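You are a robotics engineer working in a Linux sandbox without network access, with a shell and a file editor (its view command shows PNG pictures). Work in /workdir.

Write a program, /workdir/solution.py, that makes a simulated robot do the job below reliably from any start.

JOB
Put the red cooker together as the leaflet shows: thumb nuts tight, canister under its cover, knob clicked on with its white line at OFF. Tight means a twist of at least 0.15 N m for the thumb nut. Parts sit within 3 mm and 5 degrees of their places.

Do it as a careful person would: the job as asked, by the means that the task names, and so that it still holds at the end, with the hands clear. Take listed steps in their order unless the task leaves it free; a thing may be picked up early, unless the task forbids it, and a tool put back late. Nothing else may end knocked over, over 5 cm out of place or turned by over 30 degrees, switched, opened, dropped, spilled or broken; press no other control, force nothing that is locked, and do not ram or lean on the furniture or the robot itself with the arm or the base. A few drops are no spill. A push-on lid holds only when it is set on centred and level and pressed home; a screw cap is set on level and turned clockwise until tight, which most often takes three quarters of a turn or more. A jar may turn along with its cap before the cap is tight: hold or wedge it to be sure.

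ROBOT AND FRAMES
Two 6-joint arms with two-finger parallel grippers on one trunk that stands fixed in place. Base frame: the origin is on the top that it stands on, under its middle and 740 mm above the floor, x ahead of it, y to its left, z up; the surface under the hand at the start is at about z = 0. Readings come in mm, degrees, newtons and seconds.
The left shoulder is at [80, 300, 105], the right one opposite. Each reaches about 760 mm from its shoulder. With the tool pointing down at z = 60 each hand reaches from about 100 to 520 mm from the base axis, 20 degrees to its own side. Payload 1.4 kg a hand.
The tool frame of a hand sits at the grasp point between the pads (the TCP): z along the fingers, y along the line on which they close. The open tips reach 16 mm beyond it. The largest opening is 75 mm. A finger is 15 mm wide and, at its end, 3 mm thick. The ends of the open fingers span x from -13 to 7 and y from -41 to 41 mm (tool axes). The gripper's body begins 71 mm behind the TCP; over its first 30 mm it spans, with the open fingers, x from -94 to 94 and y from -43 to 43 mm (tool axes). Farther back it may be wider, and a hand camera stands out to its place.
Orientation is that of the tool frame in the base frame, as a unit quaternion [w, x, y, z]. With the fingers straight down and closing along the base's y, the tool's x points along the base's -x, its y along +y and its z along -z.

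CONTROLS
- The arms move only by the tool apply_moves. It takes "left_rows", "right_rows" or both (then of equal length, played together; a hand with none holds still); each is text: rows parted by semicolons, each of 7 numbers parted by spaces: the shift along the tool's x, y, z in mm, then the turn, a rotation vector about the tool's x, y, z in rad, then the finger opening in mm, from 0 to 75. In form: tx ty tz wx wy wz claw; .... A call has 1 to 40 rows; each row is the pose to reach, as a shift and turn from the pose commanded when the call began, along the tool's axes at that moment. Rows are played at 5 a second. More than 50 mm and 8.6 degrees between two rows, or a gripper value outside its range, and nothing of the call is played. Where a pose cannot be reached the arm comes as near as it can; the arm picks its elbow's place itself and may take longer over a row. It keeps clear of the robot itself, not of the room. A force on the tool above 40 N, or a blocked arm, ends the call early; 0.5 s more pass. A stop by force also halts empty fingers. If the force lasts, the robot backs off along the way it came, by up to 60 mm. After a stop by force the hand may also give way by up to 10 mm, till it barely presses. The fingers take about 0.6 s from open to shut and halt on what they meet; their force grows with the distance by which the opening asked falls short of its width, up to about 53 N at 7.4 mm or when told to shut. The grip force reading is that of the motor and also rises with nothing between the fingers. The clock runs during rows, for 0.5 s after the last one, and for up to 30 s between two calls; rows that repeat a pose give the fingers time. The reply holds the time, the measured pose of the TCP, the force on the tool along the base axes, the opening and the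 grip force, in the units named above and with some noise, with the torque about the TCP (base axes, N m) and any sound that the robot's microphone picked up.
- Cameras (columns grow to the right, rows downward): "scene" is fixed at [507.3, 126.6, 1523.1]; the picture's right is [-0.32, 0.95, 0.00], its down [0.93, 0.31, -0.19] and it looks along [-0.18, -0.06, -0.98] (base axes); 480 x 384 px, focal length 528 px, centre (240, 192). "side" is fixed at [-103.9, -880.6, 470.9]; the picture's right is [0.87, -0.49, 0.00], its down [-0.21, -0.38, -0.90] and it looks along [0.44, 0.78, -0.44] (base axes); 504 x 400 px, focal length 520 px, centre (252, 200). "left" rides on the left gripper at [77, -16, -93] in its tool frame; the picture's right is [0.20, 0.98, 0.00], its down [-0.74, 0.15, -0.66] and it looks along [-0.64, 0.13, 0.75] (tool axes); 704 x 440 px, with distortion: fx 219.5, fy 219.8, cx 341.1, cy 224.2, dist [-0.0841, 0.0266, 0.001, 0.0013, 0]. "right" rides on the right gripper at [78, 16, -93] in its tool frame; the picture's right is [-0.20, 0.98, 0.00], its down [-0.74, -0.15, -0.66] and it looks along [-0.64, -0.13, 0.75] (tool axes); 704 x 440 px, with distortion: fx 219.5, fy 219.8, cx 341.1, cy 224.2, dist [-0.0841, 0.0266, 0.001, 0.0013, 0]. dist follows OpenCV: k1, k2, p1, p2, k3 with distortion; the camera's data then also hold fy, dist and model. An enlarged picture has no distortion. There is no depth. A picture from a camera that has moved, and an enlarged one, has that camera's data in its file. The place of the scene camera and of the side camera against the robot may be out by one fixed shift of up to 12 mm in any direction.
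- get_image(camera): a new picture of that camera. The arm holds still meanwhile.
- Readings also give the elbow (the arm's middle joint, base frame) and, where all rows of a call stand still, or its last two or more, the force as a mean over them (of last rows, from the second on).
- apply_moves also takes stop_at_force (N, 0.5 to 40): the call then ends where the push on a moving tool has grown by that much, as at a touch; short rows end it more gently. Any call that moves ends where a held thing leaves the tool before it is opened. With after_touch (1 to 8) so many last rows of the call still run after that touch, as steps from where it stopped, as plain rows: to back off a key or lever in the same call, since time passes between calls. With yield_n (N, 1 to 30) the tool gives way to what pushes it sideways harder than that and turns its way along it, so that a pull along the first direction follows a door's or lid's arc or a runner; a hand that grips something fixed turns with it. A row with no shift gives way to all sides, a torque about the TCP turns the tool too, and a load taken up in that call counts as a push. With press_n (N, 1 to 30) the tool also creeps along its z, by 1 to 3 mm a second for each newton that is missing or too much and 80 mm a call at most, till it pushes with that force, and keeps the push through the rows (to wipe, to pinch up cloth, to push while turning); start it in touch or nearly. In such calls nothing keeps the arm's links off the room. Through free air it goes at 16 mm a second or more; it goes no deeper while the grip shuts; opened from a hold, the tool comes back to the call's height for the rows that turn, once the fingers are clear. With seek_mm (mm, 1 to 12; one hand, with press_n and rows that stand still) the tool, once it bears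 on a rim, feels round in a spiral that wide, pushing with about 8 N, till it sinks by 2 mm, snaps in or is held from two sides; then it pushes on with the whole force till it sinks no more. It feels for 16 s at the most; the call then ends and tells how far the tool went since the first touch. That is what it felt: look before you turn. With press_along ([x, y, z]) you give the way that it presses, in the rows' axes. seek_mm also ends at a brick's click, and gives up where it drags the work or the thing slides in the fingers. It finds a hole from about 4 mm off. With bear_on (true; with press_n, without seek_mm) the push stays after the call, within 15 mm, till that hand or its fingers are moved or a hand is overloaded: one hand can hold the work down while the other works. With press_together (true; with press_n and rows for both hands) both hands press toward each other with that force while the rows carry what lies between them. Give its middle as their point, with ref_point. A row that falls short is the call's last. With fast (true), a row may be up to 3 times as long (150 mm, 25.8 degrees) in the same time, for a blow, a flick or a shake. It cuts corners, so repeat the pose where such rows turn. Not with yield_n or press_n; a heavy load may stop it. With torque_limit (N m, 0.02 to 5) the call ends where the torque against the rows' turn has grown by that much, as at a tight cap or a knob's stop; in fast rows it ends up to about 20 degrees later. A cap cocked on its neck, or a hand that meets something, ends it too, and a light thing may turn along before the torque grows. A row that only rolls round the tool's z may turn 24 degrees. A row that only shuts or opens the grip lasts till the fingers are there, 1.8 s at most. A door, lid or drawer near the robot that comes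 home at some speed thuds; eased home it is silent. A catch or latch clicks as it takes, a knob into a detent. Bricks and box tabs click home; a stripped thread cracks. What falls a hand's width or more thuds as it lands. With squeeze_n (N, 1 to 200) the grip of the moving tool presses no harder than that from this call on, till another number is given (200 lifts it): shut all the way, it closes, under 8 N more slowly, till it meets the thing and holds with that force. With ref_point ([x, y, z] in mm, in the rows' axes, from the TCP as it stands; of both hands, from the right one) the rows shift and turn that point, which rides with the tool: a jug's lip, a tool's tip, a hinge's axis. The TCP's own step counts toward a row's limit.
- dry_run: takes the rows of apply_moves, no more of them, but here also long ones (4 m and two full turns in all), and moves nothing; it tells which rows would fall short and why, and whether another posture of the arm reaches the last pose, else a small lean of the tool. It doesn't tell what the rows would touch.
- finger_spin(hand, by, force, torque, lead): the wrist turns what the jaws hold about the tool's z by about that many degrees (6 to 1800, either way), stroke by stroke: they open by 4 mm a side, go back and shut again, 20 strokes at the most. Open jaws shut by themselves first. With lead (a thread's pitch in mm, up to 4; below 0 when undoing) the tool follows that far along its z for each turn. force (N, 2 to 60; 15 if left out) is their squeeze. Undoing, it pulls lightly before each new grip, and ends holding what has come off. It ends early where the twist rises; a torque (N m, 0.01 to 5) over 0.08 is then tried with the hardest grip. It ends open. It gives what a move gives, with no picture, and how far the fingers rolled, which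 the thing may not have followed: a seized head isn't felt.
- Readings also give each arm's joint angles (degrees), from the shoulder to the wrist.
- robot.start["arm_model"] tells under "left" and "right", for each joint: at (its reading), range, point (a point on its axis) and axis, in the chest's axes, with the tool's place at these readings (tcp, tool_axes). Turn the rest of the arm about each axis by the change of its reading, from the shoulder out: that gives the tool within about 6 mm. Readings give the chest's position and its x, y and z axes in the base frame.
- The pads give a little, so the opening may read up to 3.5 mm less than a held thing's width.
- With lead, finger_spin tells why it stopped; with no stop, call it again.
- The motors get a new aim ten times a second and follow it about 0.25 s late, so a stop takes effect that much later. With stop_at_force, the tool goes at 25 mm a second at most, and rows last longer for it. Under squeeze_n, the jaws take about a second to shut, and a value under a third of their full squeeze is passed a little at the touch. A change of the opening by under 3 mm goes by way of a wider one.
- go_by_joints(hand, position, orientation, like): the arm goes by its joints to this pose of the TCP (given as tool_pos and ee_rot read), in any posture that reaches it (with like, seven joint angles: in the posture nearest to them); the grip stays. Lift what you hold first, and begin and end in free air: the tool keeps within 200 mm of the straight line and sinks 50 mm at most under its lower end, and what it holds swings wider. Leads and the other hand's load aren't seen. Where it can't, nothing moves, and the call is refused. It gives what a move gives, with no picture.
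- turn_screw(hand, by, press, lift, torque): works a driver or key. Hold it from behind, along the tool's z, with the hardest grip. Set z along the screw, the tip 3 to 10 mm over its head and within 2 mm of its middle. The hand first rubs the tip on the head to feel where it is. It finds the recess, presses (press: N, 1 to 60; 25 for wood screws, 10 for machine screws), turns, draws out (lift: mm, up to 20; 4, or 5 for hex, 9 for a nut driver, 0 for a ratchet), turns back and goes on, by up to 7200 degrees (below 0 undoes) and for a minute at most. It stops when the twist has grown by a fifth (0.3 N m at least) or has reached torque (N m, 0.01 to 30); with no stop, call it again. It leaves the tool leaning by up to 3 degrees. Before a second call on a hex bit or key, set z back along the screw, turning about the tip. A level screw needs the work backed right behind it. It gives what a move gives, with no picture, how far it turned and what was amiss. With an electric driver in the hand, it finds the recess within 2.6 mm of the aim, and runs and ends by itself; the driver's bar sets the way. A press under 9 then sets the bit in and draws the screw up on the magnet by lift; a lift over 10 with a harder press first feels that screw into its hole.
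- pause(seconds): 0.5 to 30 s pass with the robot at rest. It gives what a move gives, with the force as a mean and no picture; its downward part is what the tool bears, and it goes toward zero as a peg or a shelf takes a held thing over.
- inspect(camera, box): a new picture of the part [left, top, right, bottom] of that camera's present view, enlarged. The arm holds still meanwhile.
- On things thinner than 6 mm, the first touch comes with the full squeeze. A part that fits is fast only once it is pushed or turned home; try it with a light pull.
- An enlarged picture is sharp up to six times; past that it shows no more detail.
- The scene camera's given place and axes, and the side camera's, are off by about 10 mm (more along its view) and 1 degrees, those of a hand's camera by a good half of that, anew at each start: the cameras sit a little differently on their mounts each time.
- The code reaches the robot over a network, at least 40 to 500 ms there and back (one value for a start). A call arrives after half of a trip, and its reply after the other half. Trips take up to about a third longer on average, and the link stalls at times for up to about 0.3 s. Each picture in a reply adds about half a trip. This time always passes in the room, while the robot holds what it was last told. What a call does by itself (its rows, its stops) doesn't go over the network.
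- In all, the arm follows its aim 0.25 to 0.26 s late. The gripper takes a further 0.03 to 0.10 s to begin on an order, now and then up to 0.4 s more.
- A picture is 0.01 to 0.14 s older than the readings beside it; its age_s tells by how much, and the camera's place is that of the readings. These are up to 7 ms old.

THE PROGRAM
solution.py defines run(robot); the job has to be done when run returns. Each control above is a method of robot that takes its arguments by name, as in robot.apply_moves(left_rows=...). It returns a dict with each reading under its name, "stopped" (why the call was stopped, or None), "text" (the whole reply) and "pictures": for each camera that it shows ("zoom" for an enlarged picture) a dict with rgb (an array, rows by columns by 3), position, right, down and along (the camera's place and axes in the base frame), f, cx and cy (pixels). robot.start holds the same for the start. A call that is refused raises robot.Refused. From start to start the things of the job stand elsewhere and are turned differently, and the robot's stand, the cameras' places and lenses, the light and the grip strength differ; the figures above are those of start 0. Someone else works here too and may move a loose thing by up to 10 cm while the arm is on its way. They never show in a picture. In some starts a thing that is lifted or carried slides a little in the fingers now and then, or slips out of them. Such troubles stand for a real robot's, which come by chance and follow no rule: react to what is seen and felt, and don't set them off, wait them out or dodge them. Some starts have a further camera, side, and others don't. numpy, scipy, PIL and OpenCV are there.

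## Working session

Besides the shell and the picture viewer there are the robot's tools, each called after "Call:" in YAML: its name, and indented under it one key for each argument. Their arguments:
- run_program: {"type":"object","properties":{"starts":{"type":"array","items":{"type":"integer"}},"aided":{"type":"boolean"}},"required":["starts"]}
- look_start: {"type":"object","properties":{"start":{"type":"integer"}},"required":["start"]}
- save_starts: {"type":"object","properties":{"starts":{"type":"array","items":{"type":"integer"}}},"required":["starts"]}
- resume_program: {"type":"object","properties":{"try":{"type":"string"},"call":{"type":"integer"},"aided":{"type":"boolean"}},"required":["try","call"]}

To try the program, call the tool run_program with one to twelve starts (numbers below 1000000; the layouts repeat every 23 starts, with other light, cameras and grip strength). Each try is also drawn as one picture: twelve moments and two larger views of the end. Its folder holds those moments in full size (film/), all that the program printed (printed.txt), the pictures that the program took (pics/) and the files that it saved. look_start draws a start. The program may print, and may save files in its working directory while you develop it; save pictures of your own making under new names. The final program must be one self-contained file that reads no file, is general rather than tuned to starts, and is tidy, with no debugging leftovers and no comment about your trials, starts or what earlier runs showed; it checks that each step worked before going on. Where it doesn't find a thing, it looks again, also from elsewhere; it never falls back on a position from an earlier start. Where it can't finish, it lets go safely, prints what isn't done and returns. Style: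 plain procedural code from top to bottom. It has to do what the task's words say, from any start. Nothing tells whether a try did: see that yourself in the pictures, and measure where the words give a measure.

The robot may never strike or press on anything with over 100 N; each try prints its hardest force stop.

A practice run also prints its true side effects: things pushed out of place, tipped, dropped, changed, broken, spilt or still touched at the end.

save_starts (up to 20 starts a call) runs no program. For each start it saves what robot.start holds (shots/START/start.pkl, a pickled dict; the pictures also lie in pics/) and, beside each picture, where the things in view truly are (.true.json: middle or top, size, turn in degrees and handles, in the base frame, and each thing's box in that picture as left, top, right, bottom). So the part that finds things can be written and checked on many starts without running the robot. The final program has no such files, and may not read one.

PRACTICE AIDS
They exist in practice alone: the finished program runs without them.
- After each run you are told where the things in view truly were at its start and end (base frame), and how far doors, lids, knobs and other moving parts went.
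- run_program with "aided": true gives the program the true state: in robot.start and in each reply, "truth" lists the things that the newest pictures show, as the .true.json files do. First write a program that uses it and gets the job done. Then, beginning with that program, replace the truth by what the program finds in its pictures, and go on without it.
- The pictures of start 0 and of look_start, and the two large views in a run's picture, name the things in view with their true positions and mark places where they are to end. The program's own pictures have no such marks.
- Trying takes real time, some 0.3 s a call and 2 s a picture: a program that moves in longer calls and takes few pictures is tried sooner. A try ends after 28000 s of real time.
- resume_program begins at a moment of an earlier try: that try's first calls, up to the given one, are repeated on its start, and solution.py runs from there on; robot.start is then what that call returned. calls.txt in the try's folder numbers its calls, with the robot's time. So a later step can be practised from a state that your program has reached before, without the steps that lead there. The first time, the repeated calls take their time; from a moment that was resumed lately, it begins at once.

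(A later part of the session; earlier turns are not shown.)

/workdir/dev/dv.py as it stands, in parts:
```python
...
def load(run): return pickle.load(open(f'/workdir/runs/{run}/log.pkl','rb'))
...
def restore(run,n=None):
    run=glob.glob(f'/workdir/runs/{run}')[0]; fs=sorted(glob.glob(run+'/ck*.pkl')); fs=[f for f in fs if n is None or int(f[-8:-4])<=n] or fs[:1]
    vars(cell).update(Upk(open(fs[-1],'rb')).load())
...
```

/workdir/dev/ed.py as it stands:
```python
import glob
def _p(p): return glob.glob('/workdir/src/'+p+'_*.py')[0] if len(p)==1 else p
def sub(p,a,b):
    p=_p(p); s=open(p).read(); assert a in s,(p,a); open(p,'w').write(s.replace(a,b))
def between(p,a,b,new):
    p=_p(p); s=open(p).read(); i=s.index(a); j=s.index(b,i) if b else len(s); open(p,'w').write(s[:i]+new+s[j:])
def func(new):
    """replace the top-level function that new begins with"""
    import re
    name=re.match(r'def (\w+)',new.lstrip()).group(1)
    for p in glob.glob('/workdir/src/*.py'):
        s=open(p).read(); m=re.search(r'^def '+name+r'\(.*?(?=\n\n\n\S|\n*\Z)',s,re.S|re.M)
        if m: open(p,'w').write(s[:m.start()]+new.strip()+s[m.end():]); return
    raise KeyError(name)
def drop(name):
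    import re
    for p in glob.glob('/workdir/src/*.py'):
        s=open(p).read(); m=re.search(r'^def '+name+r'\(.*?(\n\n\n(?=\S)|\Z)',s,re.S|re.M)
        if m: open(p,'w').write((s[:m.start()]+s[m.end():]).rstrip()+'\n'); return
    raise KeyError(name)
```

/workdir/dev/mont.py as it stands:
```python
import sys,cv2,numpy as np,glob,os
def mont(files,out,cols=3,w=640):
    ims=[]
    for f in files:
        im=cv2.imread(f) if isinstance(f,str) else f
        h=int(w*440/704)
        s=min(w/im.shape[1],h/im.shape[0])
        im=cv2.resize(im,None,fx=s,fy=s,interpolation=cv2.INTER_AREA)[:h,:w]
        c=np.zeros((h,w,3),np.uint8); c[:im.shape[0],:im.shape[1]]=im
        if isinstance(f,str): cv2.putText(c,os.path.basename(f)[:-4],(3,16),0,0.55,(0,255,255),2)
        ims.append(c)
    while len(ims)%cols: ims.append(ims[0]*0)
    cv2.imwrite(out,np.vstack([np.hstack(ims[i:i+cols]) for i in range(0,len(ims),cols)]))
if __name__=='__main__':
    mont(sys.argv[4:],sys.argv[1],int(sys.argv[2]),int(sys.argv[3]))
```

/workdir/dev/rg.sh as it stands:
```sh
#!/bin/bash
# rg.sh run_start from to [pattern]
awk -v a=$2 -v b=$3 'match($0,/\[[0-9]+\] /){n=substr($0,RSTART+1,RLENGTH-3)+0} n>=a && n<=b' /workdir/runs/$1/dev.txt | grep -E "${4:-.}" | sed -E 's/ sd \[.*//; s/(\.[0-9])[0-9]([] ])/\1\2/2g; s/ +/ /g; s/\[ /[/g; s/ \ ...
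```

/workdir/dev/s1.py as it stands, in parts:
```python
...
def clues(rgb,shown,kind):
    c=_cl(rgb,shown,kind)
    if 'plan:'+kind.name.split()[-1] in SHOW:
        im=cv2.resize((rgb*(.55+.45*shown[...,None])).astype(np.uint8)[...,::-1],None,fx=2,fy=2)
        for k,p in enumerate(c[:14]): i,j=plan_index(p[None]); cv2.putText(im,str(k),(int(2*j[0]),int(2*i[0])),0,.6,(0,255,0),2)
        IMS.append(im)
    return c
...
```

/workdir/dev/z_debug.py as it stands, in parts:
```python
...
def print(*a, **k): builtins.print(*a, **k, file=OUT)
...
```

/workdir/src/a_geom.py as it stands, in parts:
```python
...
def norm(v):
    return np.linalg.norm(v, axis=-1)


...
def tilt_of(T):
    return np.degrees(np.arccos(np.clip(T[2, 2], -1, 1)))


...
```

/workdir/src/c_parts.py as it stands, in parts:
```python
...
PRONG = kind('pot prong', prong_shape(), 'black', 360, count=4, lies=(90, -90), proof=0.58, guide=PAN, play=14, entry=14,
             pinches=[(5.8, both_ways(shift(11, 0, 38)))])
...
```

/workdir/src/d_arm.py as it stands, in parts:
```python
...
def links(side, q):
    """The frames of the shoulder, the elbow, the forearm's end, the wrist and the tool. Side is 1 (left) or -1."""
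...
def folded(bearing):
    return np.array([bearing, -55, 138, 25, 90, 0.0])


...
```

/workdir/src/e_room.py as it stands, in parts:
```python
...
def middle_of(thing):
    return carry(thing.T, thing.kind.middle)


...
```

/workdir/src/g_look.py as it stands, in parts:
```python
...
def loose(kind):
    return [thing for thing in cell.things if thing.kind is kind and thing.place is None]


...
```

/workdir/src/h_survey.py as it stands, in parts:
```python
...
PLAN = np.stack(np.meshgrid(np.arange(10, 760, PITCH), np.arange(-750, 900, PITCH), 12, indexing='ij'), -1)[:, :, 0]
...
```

View /workdir/tmp/a.png

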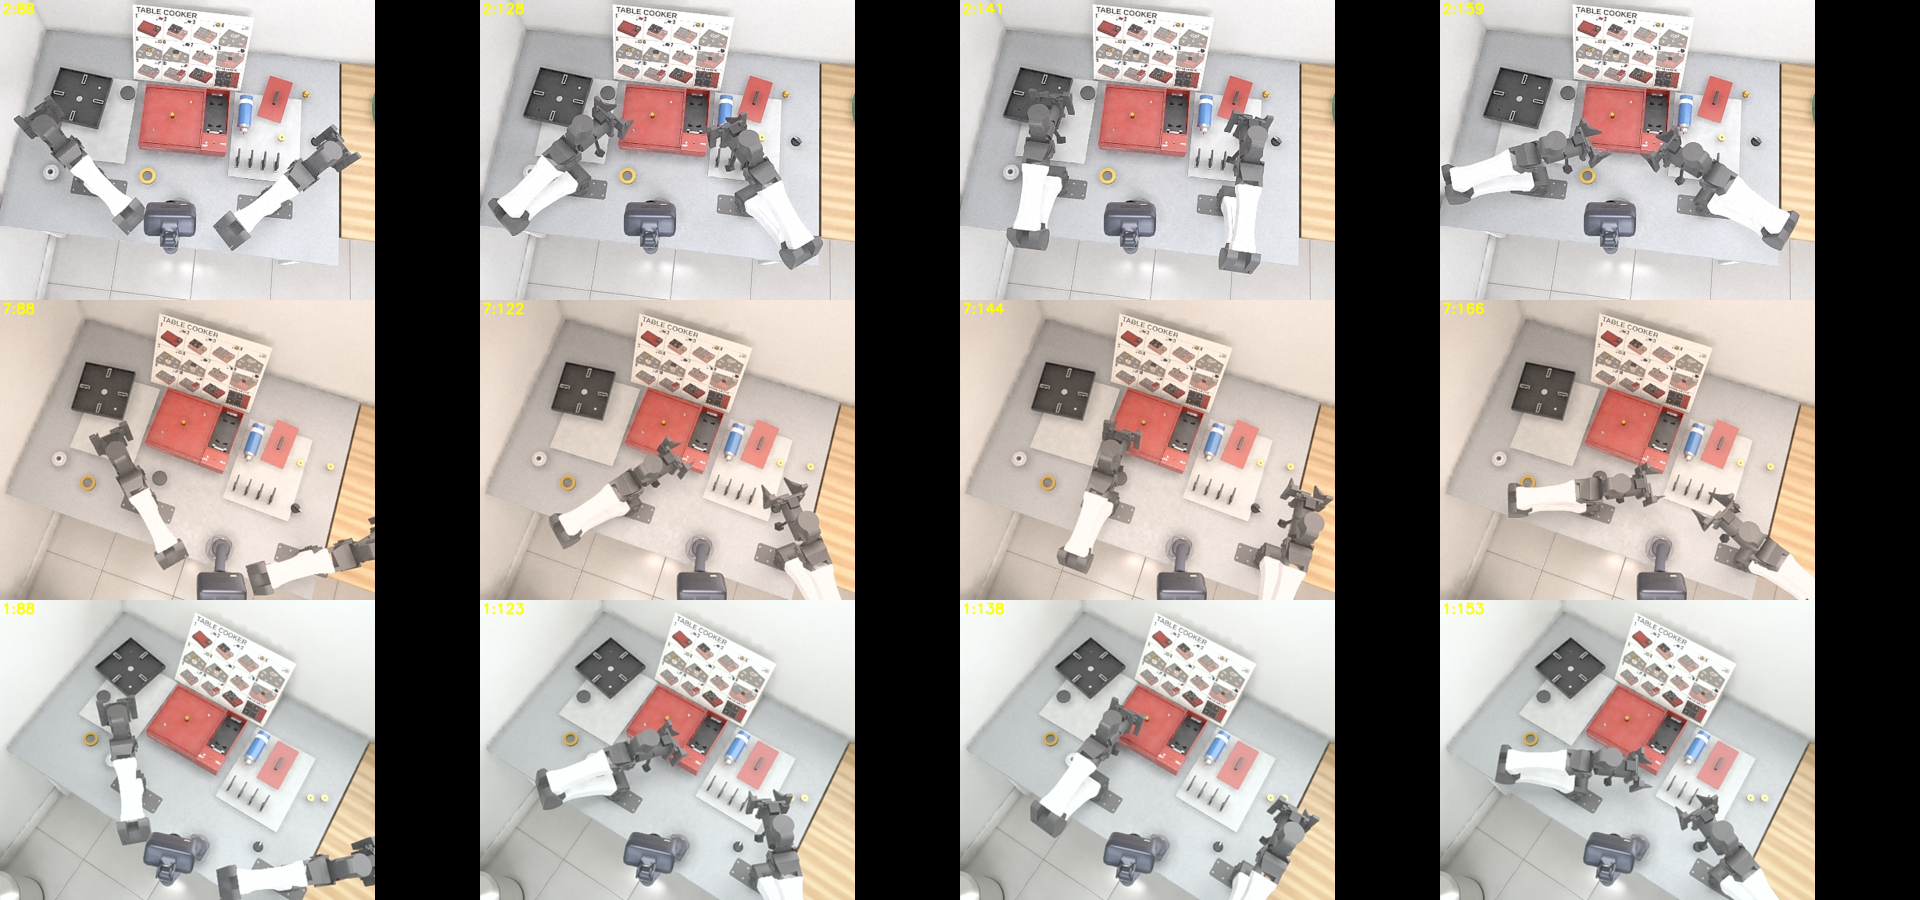

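```bash
cd /workdir/dev && sed -i 's/(rgb\*(.55+.45\*shown\[...,None\]))/(np.clip(rgb*200,0,255)*(.55+.45*shown[...,None]))/' s1.py && SHOW=plan:ring,plan:base,plan:prong python3 s1.py 020_start2 020_start7; grep -E "^\[(9[0-9]|1[0-2][0-9])\]" ../runs/020_start7/dev.txt | grep identify | awk '{if($1!=p)printf "\n%s",$1; printf " %s",$3; p=$1}' | tr '\n' ';'
```

```text
020_start2 35s 43 MISSING ['flame ring', 'control knob', 'burner base']
    cook 0.44 d16; pan 0.75; cove 0.87 d10; cani 0.62; nut 0.79; nut 0.53 d10 t0/90; cap 0.85; pron 0.79; pron 0.78; pron 0.81; pron 0.78; base 0.00;
    false 29 pron 0.44 523,-108; pron 0.37 670,297; pron 0.47 151,-249;
020_start7 30s 31 MISSING ['pot prong']
    cook 0.40 d24; pan 0.76; cove 0.84 d7; cani 0.65; ring 0.73 d8; nut 0.82; nut 0.78; cap 0.79 d6; knob 0.67 d8 t0/16; base 0.71 d9;
    false 19 pron 0.35 484,408;
;[90] 0.83;[91] 0.66;[92] 0.10;[93] 0.78;[94] 0.82 0.56 0.36 0.47;[95] 0.80 0.59 0.34 0.45;[96] 0.83;[97] 0.22;[98] 0.22;[99] 0.15;[100] 0.18;[101] 0.17;[102] 0.13;[103] 0.17;[104] 0.14;[105] 0.31 0.34 0.32;[106] 0.26 0.22 0.23;[107] 0.24 0.16 0.16;[108] 0.32 0.28 0.31;[109] 0.31 0.13 0.08;[110] 0.32 0.10 0.12;[111] 0.29 0.13 0.10;[112] 0.31 0.09 0.10;[113] 0.35 0.28 0.27;[114] 0.34 0.30 0.30;[115] 0.43 0.32 0.30;[116] 0.11;[117] 0.12;[118] 0.13;[119] 0.74;[123] 0.24;[124] 0.20;[125] 0.14;[126] 0.12;[127] 0.18;[128] 0.18;[129] 0.18
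```

View /workdir/tmp/a.png

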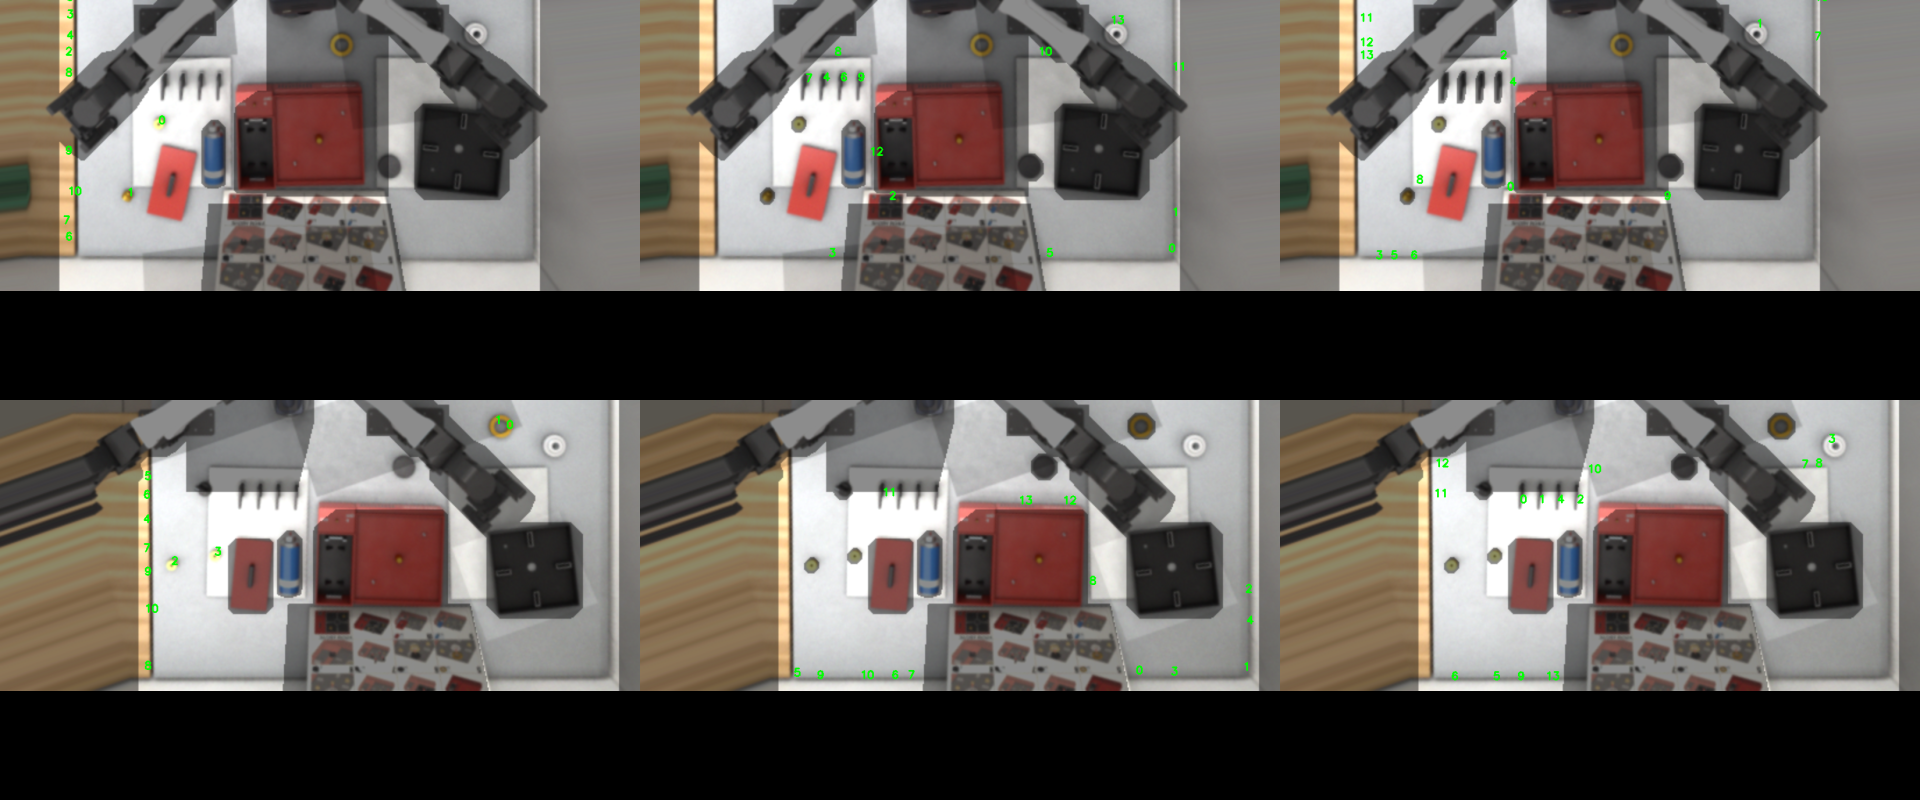

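```bash
cd /workdir/dev && python3 - <<'EOF'
from dv import *
for s in (0,1):
    restore(f'020_start{s}',1)
    print(s,[(middle_of(t).round(),round(tilt_of(t.T))) for t in loose(PRONG)])
for q in ([0,0,70,80,90,0],[0,10,60,80,90,0],[0,15,45,82,90,0],[0,-25,95,82,90,0],folded(0)): print(q,links(1,np.array(q,float))[-1][:3,2:].T.ravel())
for s in range(23):
    st=pickle.load(open(f'/workdir/shots/{s}/start.pkl','rb')); print(s,np.round(st['pictures']['scene']['position']),end='; ')
EOF
python3 ov.py 3 640 '020_start0:171,172,173' '020_start3:168,222' '020_start9:119'
```

```text
0 [(array([ 275., -282.,   29.]), 0), (array([ 275., -329.,   29.]), 0), (array([479., 273.,  33.]), 0), (array([ 279., -195.,   33.]), 0)]
1 [(array([683.,  28.,  30.]), 0), (array([ 274., -127.,   30.]), 0), (array([274., -80.,  31.]), 0), (array([277.,   9.,  27.]), 0)]
[0, 0, 70, 80, 90, 0] [  0.5    0.    -0.87 371.75 300.   279.07]
[0, 10, 60, 80, 90, 0] [  0.5    0.    -0.87 417.59 300.   275.06]
[0, 15, 45, 82, 90, 0] [  0.62   0.    -0.79 443.78 300.   318.02]
[0, -25, 95, 82, 90, 0] [  0.47   0.    -0.88 252.1  300.   251.61]
[  0. -55. 138.  25.  90.   0.] [  0.95   0.    -0.31 314.55 300.   229.73]
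0 [ 507.  127. 1523.]; 1 [-193.  -56. 1456.]; 2 [-218.  -40. 1479.]; 3 [ 471.   55. 1192.]; 4 [-151.   85. 1161.]; 5 [ 416. -170. 1551.]; 6 [ 393.  191. 1222.]; 7 [-100.   89. 1554.]; 8 [  59.  317. 1094.]; 9 [ 254. -144. 1177.]; 10 [-153.  281. 1462.]; 11 [ 525.   59. 1116.]; 12 [  50.  202. 1154.]; 13 [   5.  106. 1208.]; 14 [ -61.  -98. 1228.]; 15 [-196.  530.  968.]; 16 [ 506.   -3. 1181.]; 17 [ 264.  241. 1173.]; 18 [   9.  135. 1183.]; 19 [ 128.  486. 1488.]; 20 [  16.  157. 1222.]; 21 [ -28.  117. 1180.]; 22 [-171.  -13. 1155.]; 
```

View /workdir/tmp/a.png

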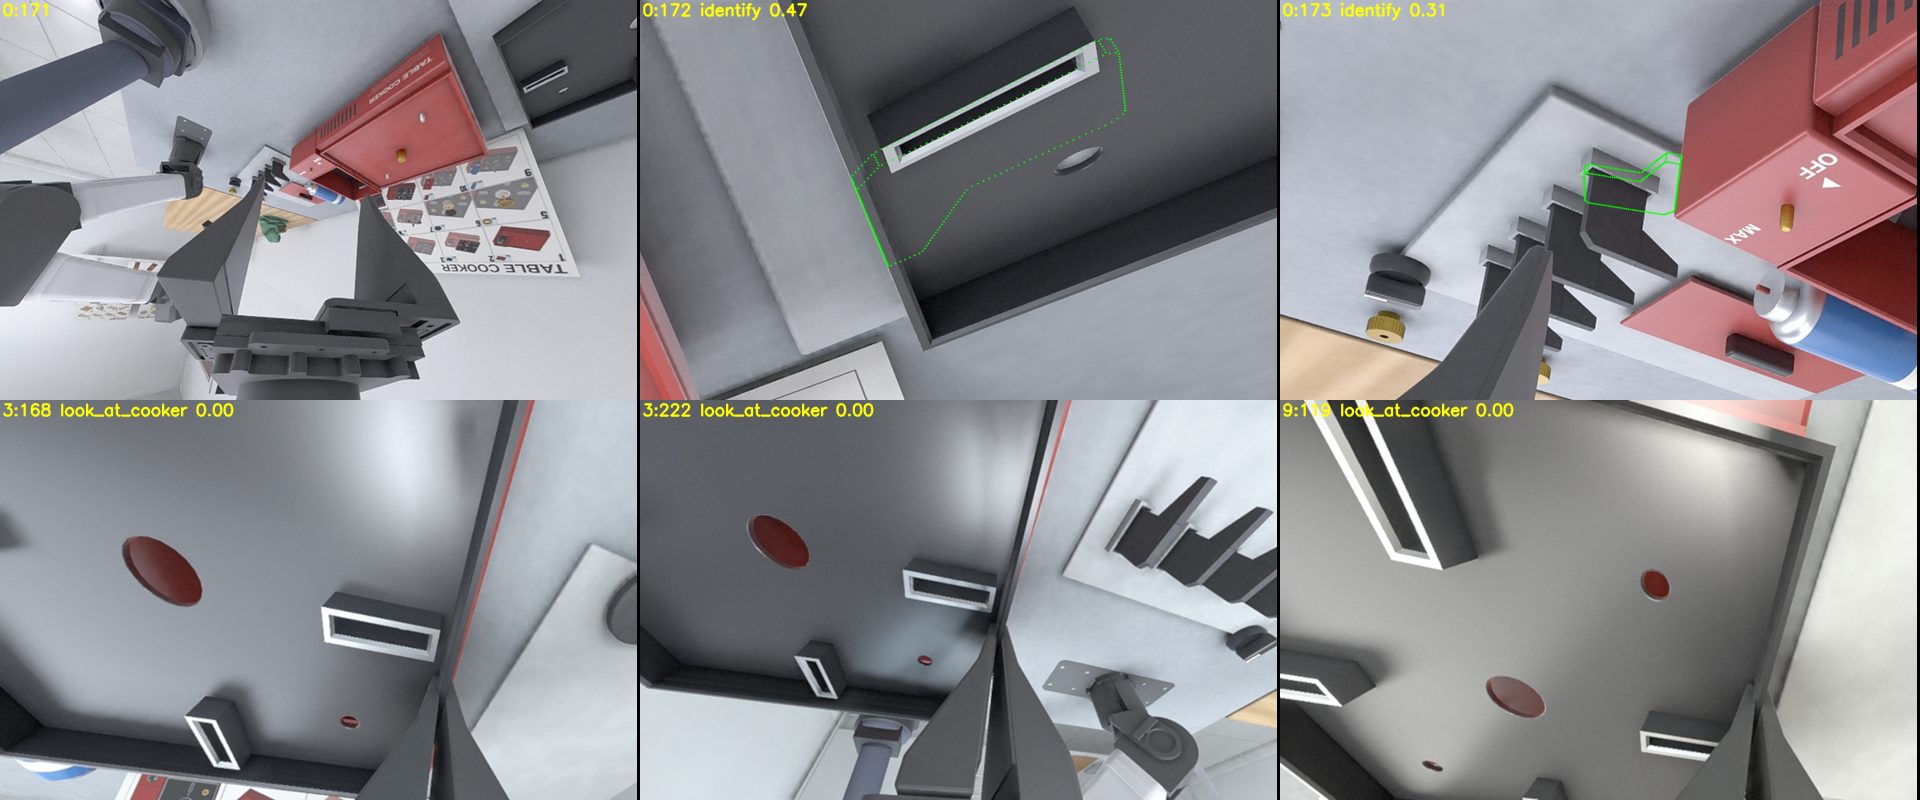

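```bash
cd /workdir/dev && cat > st.py <<'EOF'
# st.py run : engage tries per insertion, strokes, slides
import sys,glob,re
for f in sorted(glob.glob(f'/workdir/runs/{sys.argv[1]}_start*/dev.txt'),key=lambda f:int(re.findall(r'start(\d+)',f)[0])):
    out=[]
    for b in re.split(r'\] PLAN ',open(f).read())[1:]:
        n=b.count(' swoop ')
        if n:
            k=b.split()[1][:4]; o=re.findall(r'off_seat \[([^\]]*)\]',b)
            s=f'{k}{n}'
            if k=='nut': s+='(%s)'%','.join(re.findall(r'strokes \((-?\d+), (-?\d+)',b)[0]) if 'strokes' in b else ''
            if 'SETBACK' in b: s+='!'
            out.append(s)
    print(re.findall(r'start(\d+)',f)[0],' '.join(out))
EOF
python3 st.py 020; ./rg.sh 020_start12 280 370 | grep -v identify | cut -c1-150 | head -75
```

```text
[280] look_at 0.75 d [-0.3 0.9 0.0] a [-0.1 0.0 0.0]
[280] look_at 0.75 d [0.0 0.0 -0.0] a [0.0 -0.0 0.0]
[280] off_seat [0.97 0.0 0.1] [0.6 0.7 -0. -0.1 0.0 0.0] [([449.0, 10.0, 72.0], -27.0, 0)]
[280] TRUE [([387.0, 25.0, 42.0], -91.0, 0, {}), ([449.0, 10.0, 72.0], -27.0, 0, {}), ([491.0, -434.0, 13.0], -2.0, 90, {})]
[280] PLAN thumb nut right cost 11.0 from [492.68 -422.1 16.5] tilt 90 to [328.9 135.1 63.] seated True lean 60 w 26 t=1171 cpu=147
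[282] look_at 0.66 d [-4.6 -2.0 -6.8] a [-1.5 -2.1 1.3]
[285] look_at 0.55 d [0.1 -0.1 0.6] a [0.2 1.4 0.5]
[290] sink left 2.6 [-0.8, -1.3, 5.4] [0.29 0.6]
[291] gap 0 -> 25.1 58.1
[293] look_in_hand 0.62 d [0.4 0.8 -1.2] a [0.2 0.1 -0.0]
[293] look_in_hand 0.27 d [0.1 0.7 -0.1] a [-0.0 -0.0 -0.]
[296] look_at_cooker 0.73 d [4.3 1.2 1.2] a [0.1 -0.1 -1.1]
[297] look_in_hand 0.67 d [0.1 0.0 0.1] a [0.0 -0.0 0.]
[297] look_in_hand 0.67 d [0.0 -0.0 -0.0] a [0.0 0.0 -0.]
[297] look_at_seat 0.00 d [0. 0. -0.] a [0. -0. 0.]
[300] look_at_cooker 0.95 d [0.3 -0.0 0.5] a [0.0 -0.1 0.0]
[301] look_in_hand 0.69 d [1.6 2.1 1.4] a [-1.0 -5.4 -0.0]
[301] look_in_hand 0.60 d [-0.1 -0.1 -0.0] a [0.0 0.0 -0.]
[301] look_at_seat 0.00 d [0. 0. -0.] a [-0. -0. -0.]
[303] swoop [-0.4 -0.38 -0.2 0.1 0.0 0.1]
[306] sink left 2.2 [-4.2, -3.2, 9.4] [0.32 1.2]
[307] look_at_cooker 0.87 d [0.3 0.0 -1.0] a [-0.1 0.0 -0.0]
[308] look_in_hand 0.97 d [-0.7 -0.9 -1.0] a [0.1 5.4 0.0]
[308] look_in_hand 0.77 d [-0.0 0.0 -0.0] a [0.0 0.0 -0.]
[308] off_seat [1.07 7.8 4.9] [-0.0 0.9 6.7 0.9 4.8 0.2] [([327.0, 136.0, 79.0], 132.0, 5)]
[308] strokes (np.int64(0), np.int64(-60))
[310] gap 40 -> 40.3 0.0
[311] gap 40.0 -> 40.3 0.2
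[312] look_at 0.00 d [0. -0. -0.] a [0. -0. 0.]
[312] look_at 0.00 d [0. -0. 0.] a [0. -0. -0.]
[312] SETBACK the thumb nut is not where it was
Setback: the thumb nut is not where it was.
[314] gap 48.3 -> 48.3 0.1
[317] follow_cooker 0.58 d [-2.1 9.1 -0.1] a [-0.0 -0.0 -0.5]
[317] follow_cooker 0.58 d [-2.1 9.1 -0.1] a [-0.0 -0.1 19.3]
[334] SEARCH None cover 22/y0 canister 7/y0 cap 6 knob 6/y-1 prong 7/y-0 prong 7/y-0 prong 7/y-1 prong 7/y-0 base 6 | missing ['flame ring', 'thumb nu
[342] SEARCH None ring 7 | missing ['thumb nut']
[348] SEARCH None | missing ['thumb nut']
[352] SEARCH None nut 11 | missing []
[352] PLAN thumb nut left cost 0.0 from [338.68 145.4 63.8] tilt 0 to [334.0 136.6 63.] seated True lean 10 w 26 t=1336 cpu=177
[355] look_at 0.65 d [-7.1 1.0 3.6] a [-0.0 -0.3 -0.]
[355] look_at 0.65 d [-0.0 0.0 0.0] a [-0.0 -0.2 0.]
[359] look_at 0.67 d [0.1 0.0 -0.] a [0.0 -0.3 0.0]
[359] look_at 0.66 d [0.0 -0.0 0.0] a [0.0 -0.4 0.0]
[363] sink left -1.3 [2.2, 0.0, 1.7] [-0.09 -0.2]
[364] gap 0 -> 25.1 57.9
[366] look_in_hand 0.78 d [-0.6 1.0 -0.6] a [0.2 5.1 -0.0]
[366] look_in_hand 0.26 d [-0.0 0.0 -0.3] a [-0.0 0.0 0.]
[368] look_at_cooker 0.19 d [-2.5 5.1 3.8] a [1.2 -0.4 0.8]
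[368] SETBACK the cooker is not where it was
Setback: the cooker is not where it was.Traceback (most recent call last):
  File "/workdir/dev/st.py", line 10, in <module>
    if k=='nut': s+='(%s)'%','.join(re.findall(r'strokes \((-?\d+), (-?\d+)',b)[0]) if 'strokes' in b else ''
                                    ~~~~~~~~~~~~~~~~~~~~~~~~~~~~~~~~~~~~~~~~~~~^^^
IndexError: list index out of range
```

```bash
cd /workdir/dev && python3 - <<'EOF'
from ed import *
sub('st.py',"""s+='(%s)'%','.join(re.findall(r'strokes \\((-?\\d+), (-?\\d+)',b)[0]) if 'strokes' in b else ''""","""s+=re.findall(r'strokes (.*)',b.replace('np.int64',''))[0].replace('(','').replace(')','').replace(' ','').join('[]') if 'strokes' in b else ''""")
EOF
python3 st.py 020; python3 - <<'EOF'
import pickle,glob
import numpy as np
for f in sorted(glob.glob('/workdir/runs/020_start*/log.pkl')):
    L=pickle.load(open(f,'rb')); p=None
    for e in L:
        for t in e[3].get('truth',[]) if e[1]!='fit' else []:
            if t['name']=='red cooker':
                if p and np.linalg.norm(np.subtract(t['centre'],p[1]['centre']))>4: print(f[14:26],p[0],p[1]['centre'],e[0],t['centre'],t['yaw'],t['tilt'])
                p=e[0],t
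L=pickle.load(open('/workdir/runs/020_start12/log.pkl','rb'))
for e in L:
    if 362<=e[0]<=368 and e[1]=='apply_moves': print(e[0],e[3]['left_tool_pos'],e[3]['left_force'])
EOF
python3 ov.py 3 640 '020_start12:300,308,312,366,368,626'
```

```text
0 pan4 nut2[30,-75] nut1[15,-75] base1 ring1 cap1
1 pan1 nut2[60,-90] nut2[75,-75] base1 ring1 cap1 pron1
2 pan1 nut2[60,-90]!
3 pan1 nut1[60,-60] nut1[75,-75] base1 ring1 cap1 pron1 pron1 pron1 pron1 pron1!
5 pan1 nut1[75,-75] nut3[45,-75] base1 ring1 cap1 pron1! pron8! pron7! pron1
6 pan1 nut1[30,-75] nut8[30,-75] base1 ring1 cap1 pron4 pron1!
7 pan1 nut1[75,-75] nut1[75,-75] base1 ring1 cap1 pron3 pron3!
8 pan1 nut1[75,-75] nut2[45,-90] base1 ring1 cap1 pron8! pron1! pron8! pron7!
9 pan1 nut1[60,-90]
12 pan1 nut1[30,-75] nut1[0,-60]! nut2[75,-75] base1 ring1 cap1!
13 
20 pan1 nut1[15,-60] nut2[75,-75] base1 ring1 cap1 pron1
020_start12/ 308 [387.0, 25.0, 42.0] 309 [387.0, 34.0, 42.0] -92.0 0
020_start12/ 364 [387.0, 34.0, 42.0] 365 [386.0, 36.0, 57.0] -93.0 5
020_start12/ 366 [386.0, 36.0, 57.0] 367 [381.0, 35.0, 58.0] -90.0 6
020_start12/ 369 [381.0, 35.0, 58.0] 370 [379.0, 38.0, 74.0] -88.0 13
020_start12/ 370 [379.0, 38.0, 74.0] 371 [394.0, 144.0, 46.0] -108.0 2
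362 [330.3, 147.1, 91.9] [2.2, -0.5, 2.6]
363 [329.7, 146.7, 89.2] [2.2, 0.0, 1.7]
364 [330.0, 147.7, 88.8] [1.9, -0.4, 0.7]
365 [332.3, 145.8, 117.3] [1.3, -1.3, -13.8]
367 [321.8, 141.7, 116.6] [6.9, -2.7, -8.3]
```

View /workdir/tmp/a.png

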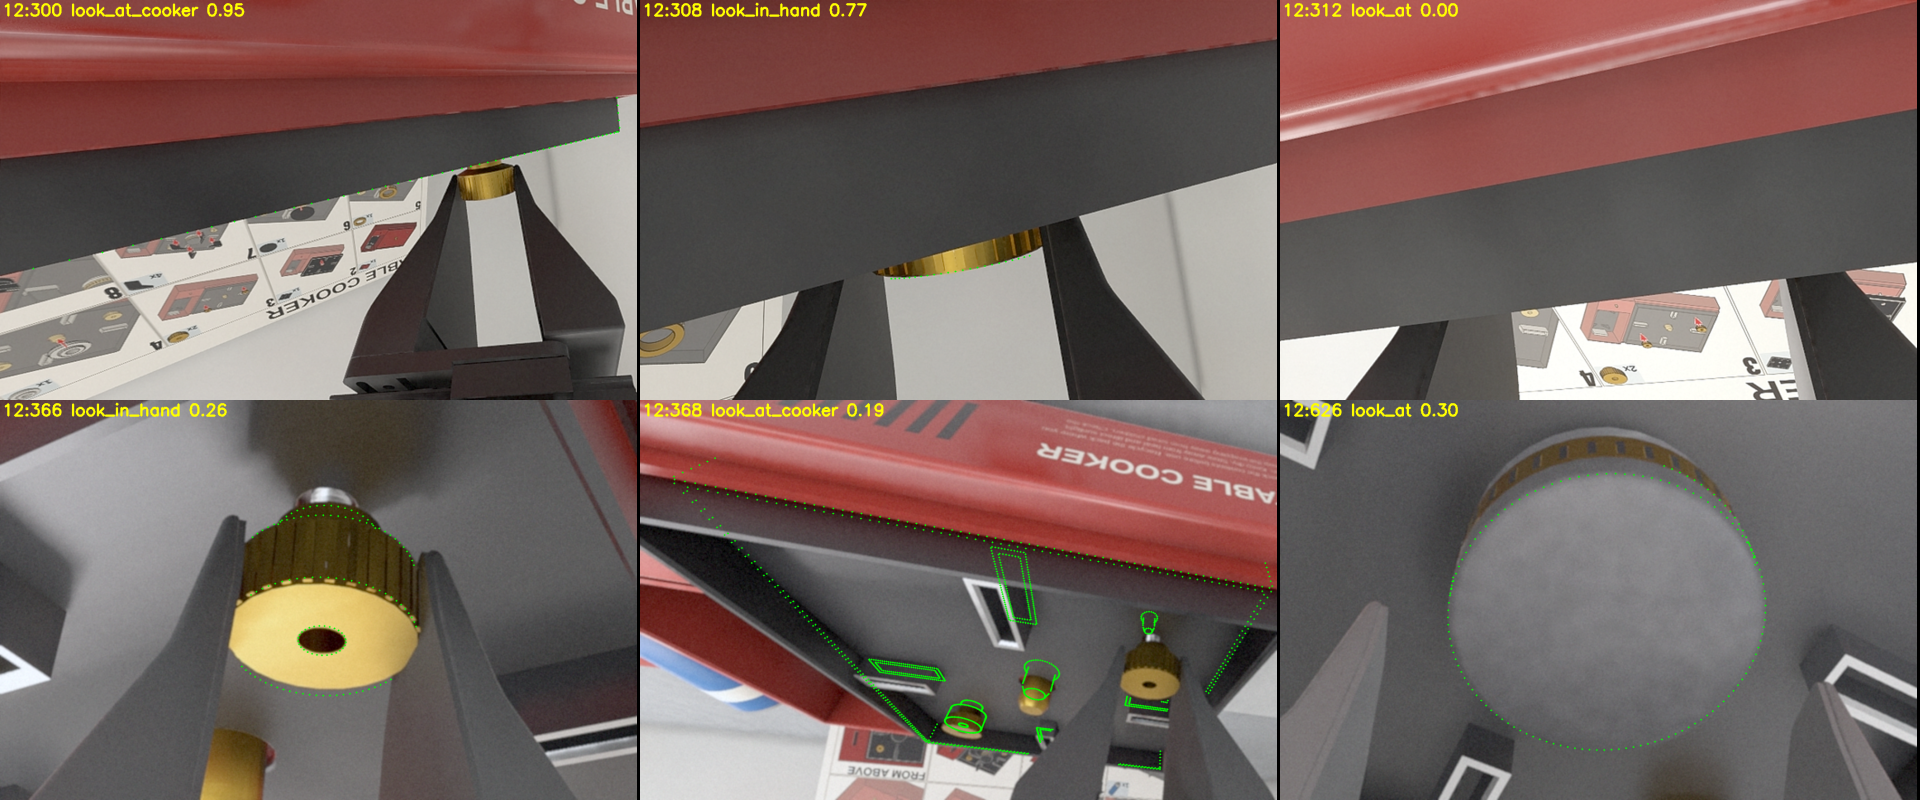

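```bash
cd /workdir/dev && cat > en.py <<'EOF'
# en.py run start from to : each engage attempt with the true miss in the hand's (along, across) axes
from dv import *
L=load(f'{sys.argv[1]}_start{sys.argv[2]}'); import re
txt=open(f'/workdir/runs/{sys.argv[1]}_start{sys.argv[2]}/dev.txt').read()
for m in re.finditer(r'\[(\d+)\]   (swoop|sink left|off_seat|look_at_seat)(.*)',txt):
    if int(sys.argv[3])<=int(m[1])<=int(sys.argv[4]):
        v=re.findall(r'-?\d+\.?\d*',m[3])
        if m[2]=='look_at_seat': print('\n'+m[1],'seat',v[0],v[1:3],end=' ')
        if m[2]=='swoop': print('swoop',v[:2],end=' ')
        if m[2]=='sink left': print('left',v[0],v[4:6],end=' ')
        if m[2]=='off_seat': print('off',v[3:6],'true',v[9:12],end=' ')
EOF
python3 en.py 020 6 269 400 | tr -d "'"; python3 en.py 020 0 173 250 | tr -d "'";  python3 en.py 020 5 304 370 | tr -d "'"; python3 en.py 020 1 336 540 | tr -d "'"
```

```text
off [-0.33, 0.34, -0.] true [428.0, 28.0, 72.0] left -1.5 [-0.24, 0.36] 
284 seat 0.70 [-0.91, -1.1] 
288 seat 0.68 [-0.95, -1.16] swoop [-0.28, 0.06] left 2.9 [-1.11, -0.75] off [-2.27, 0.55, 8.85] true [297.0, 144.0, 81.0] 
301 seat 0.68 [-0.92, -1.28] swoop [1.26, 0.28] left 4.5 [-0.13, -0.21] off [-1.46, 1.74, 8.71] true [296.0, 145.0, 81.0] 
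314 seat 0.68 [-0.9, -1.14] swoop [0.04, -0.41] left 4.5 [-0.01, 0.53] off [-2.23, 0.37, 8.85] true [297.0, 144.0, 81.0] 
326 seat 0.69 [-0.93, -1.37] swoop [0.26, 0.17] left 3.5 [-0.07, -0.61] off [0.85, 0.39, 8.46] true [296.0, 146.0, 81.0] 
339 seat 0.69 [-0.96, -1.29] swoop [-0.4, -0.13] left 4.2 [-1.04, 0.03] off [-1.59, 1.6, 8.86] true [296.0, 144.0, 81.0] 
353 seat 0.70 [-0.98, -1.25] swoop [-0.51, 0.12] left 4.4 [-0.15, 0.01] off [-1.51, -0.46, 8.76] true [298.0, 144.0, 81.0] 
365 seat 0.70 [-0.93, -1.34] swoop [0.08, -0.08] left 4.8 [0.23, -0.18] off [-3.36, 2.05, 8.82] true [295.0, 143.0, 81.0] 
377 seat 0.70 [-0.98, -1.36] swoop [0.59, 0.34] left 1.2 [-0.89, -0.88] off [-0.22, 0.6, 5.78] true [297.0, 145.0, 78.0] left -0.2 [0.17, 0.3] swoop [0.17, 0.54] left 4.9 [-0.19, 2.84] off [1.31, 0.07, 5.25] true [389.0, 85.0, 83.0] swoop [0.32, 0.07] left -1.3 [-2.24, -0.31] off [-0.63, -0.77, 1.] true [389.0, 85.0, 79.0] swoop [-0.57, 0.43] left 5.0 [-0.83, 1.69] off [2.32, -2.33, 11.73] true [389.0, 86.0, 83.0] swoop [-0.26, -0.25] left -0.0 [-0.88, 0.16] off [-0.06, -0.01, 0.43] true [387.0, 84.0, 71.0] off [2.78, 2.71, 4.43] true [388.0, 84.0, 71.0] left -1.2 [0.67, -0.89] 
320 seat 0.21 [0.18, 0.15] 
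324 seat 0.25 [0.37, 0.89] swoop [0.28, 0.03] left 2.9 [-0.48, -0.4] off [0.45, 0.04, 8.61] true [367.0, 86.0, 81.0] 
336 seat 0.26 [0.45, 0.91] swoop [1.32, 1.09] left 4.4 [-0.54, -0.38] off [0.77, 1.93, 8.62] true [365.0, 87.0, 81.0] 
348 seat 0.26 [0.43, 0.89] swoop [-0.19, -0.31] left 0.4 [-0.67, -0.96] off [-1.15, 0.31, 5.64] true [366.0, 85.0, 78.0] left -0.3 [0.35, -0.37] 
353 seat 0.68 [-0.66, 0.48] 
357 seat 0.59 [-0.51, 0.53] swoop [-0.35, -0.37] left 2.8 [-0.91, -0.51] off [-1.44, 0.68, 9.02] true [456.0, 222.0, 81.0] 
368 seat 0.66 [-0.59, 0.43] swoop [-0.43, 0.05] left 0.4 [0.53, -0.35] off [0.47, 0.89, 5.86] true [457.0, 223.0, 78.0] off [0.53, 0.75, -0.04] true [457.0, 223.0, 72.0] left -1.1 [-0.32, 0.16] left 8.3 [0.29, -1.29] left -1.5 [0.53, -0.] 
486 seat 0.71 [-0.29, 0.25] 
489 seat 0.62 [-0.35, 0.24] swoop [0.16, -0.19] left 3.1 [-1.23, -0.22] off [-1.12, 1.16, 9.04] true [331.0, 345.0, 81.0] 
500 seat 0.61 [-0.3, 0.25] swoop [0.17, 0.17] left 0.0 [-0.28, 1.42] off [0.7, 0.56, 6.01] true [332.0, 346.0, 78.0] 
```

```bash
cd /workdir/dev && cat > bi.py <<'EOF'
import sys,glob,re,collections,numpy as np
np.set_printoptions(precision=1,suppress=True,linewidth=220)
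D=collections.defaultdict(list)
for f in sorted(glob.glob(f'/workdir/runs/{sys.argv[1]}_start*/dev.txt')):
    for b in re.split(r'\] PLAN ',open(f).read())[1:]:
        o=re.findall(r'off_seat \[[^\]]*\] \[([^\]]*)\]',b)
        if len(o)>1 and 'TRUE' in b: D[b.split()[1]+' '+b.split()[2]].append(np.r_[np.array(o[-2].split()[:3],float),np.array(o[-1].split()[:3],float)])
for k,v in sorted(D.items()):
    v=np.array(v); print(k,len(v),'held/free mean',v.mean(0),'sd',v.std(0))
    if 'nut' in k: print(v[:,:2].T)
EOF
python3 bi.py 020;  python3 ov.py 3 640 '020_start6:287,288,288p' '020_start5:323,324,324p' '020_start1:356,357,357p'
```

```text
base left 9 held/free mean [-0.3  0.  -0.1 -0.3 -0.  -0.1] sd [0.7 0.6 0.2 0.6 0.6 0.2]
cap left 8 held/free mean [-1.4  0.3  1.2 -0.7 -0.  -1.4] sd [0.9 1.  0.8 0.9 0.9 0.7]
nut left 6 held/free mean [-0.1  0.5  5.8 -0.3  0.   0.3] sd [0.7 0.3 0.2 1.  0.6 0.5]
[[ 0.5  0.7  0.6 -0.4 -1.  -0.8]
 [ 0.9  0.6  0.8  0.5  0.3 -0.1]]
nut right 14 held/free mean [ 0.   0.7  5.8  0.1  0.4 -0.1] sd [0.7 0.7 0.2 0.9 0.6 0.3]
[[-0.2  0.3  0.8 -0.3  0.1  1.2  0.9 -1.1 -1.1 -0.7 -0.2  0.1  0.6 -0.1]
 [ 0.9 -0.4  1.3  0.8  1.  -0.6  0.3  0.6  0.3  0.6  0.6  2.   1.1  1.2]]
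pan left 11 held/free mean [ 0.1 -0.2  1.6  0.2 -0.4  1. ] sd [0.5 0.8 0.9 1.  1.1 1.1]
prong left 5 held/free mean [0.9 0.2 1.3 1.  0.  0.4] sd [1.9 0.1 1.5 1.2 0.2 1.4]
prong right 8 held/free mean [ 4.4  4.1  0.1  8.2  4.6 -2.5] sd [15.9 10.3  8.9 19.3 12.2 13.3]
ring left 9 held/free mean [-0.8  0.8  0.1 -0.9  0.7 -0.1] sd [0.8 0.6 0.6 0.8 0.6 0.2]
```

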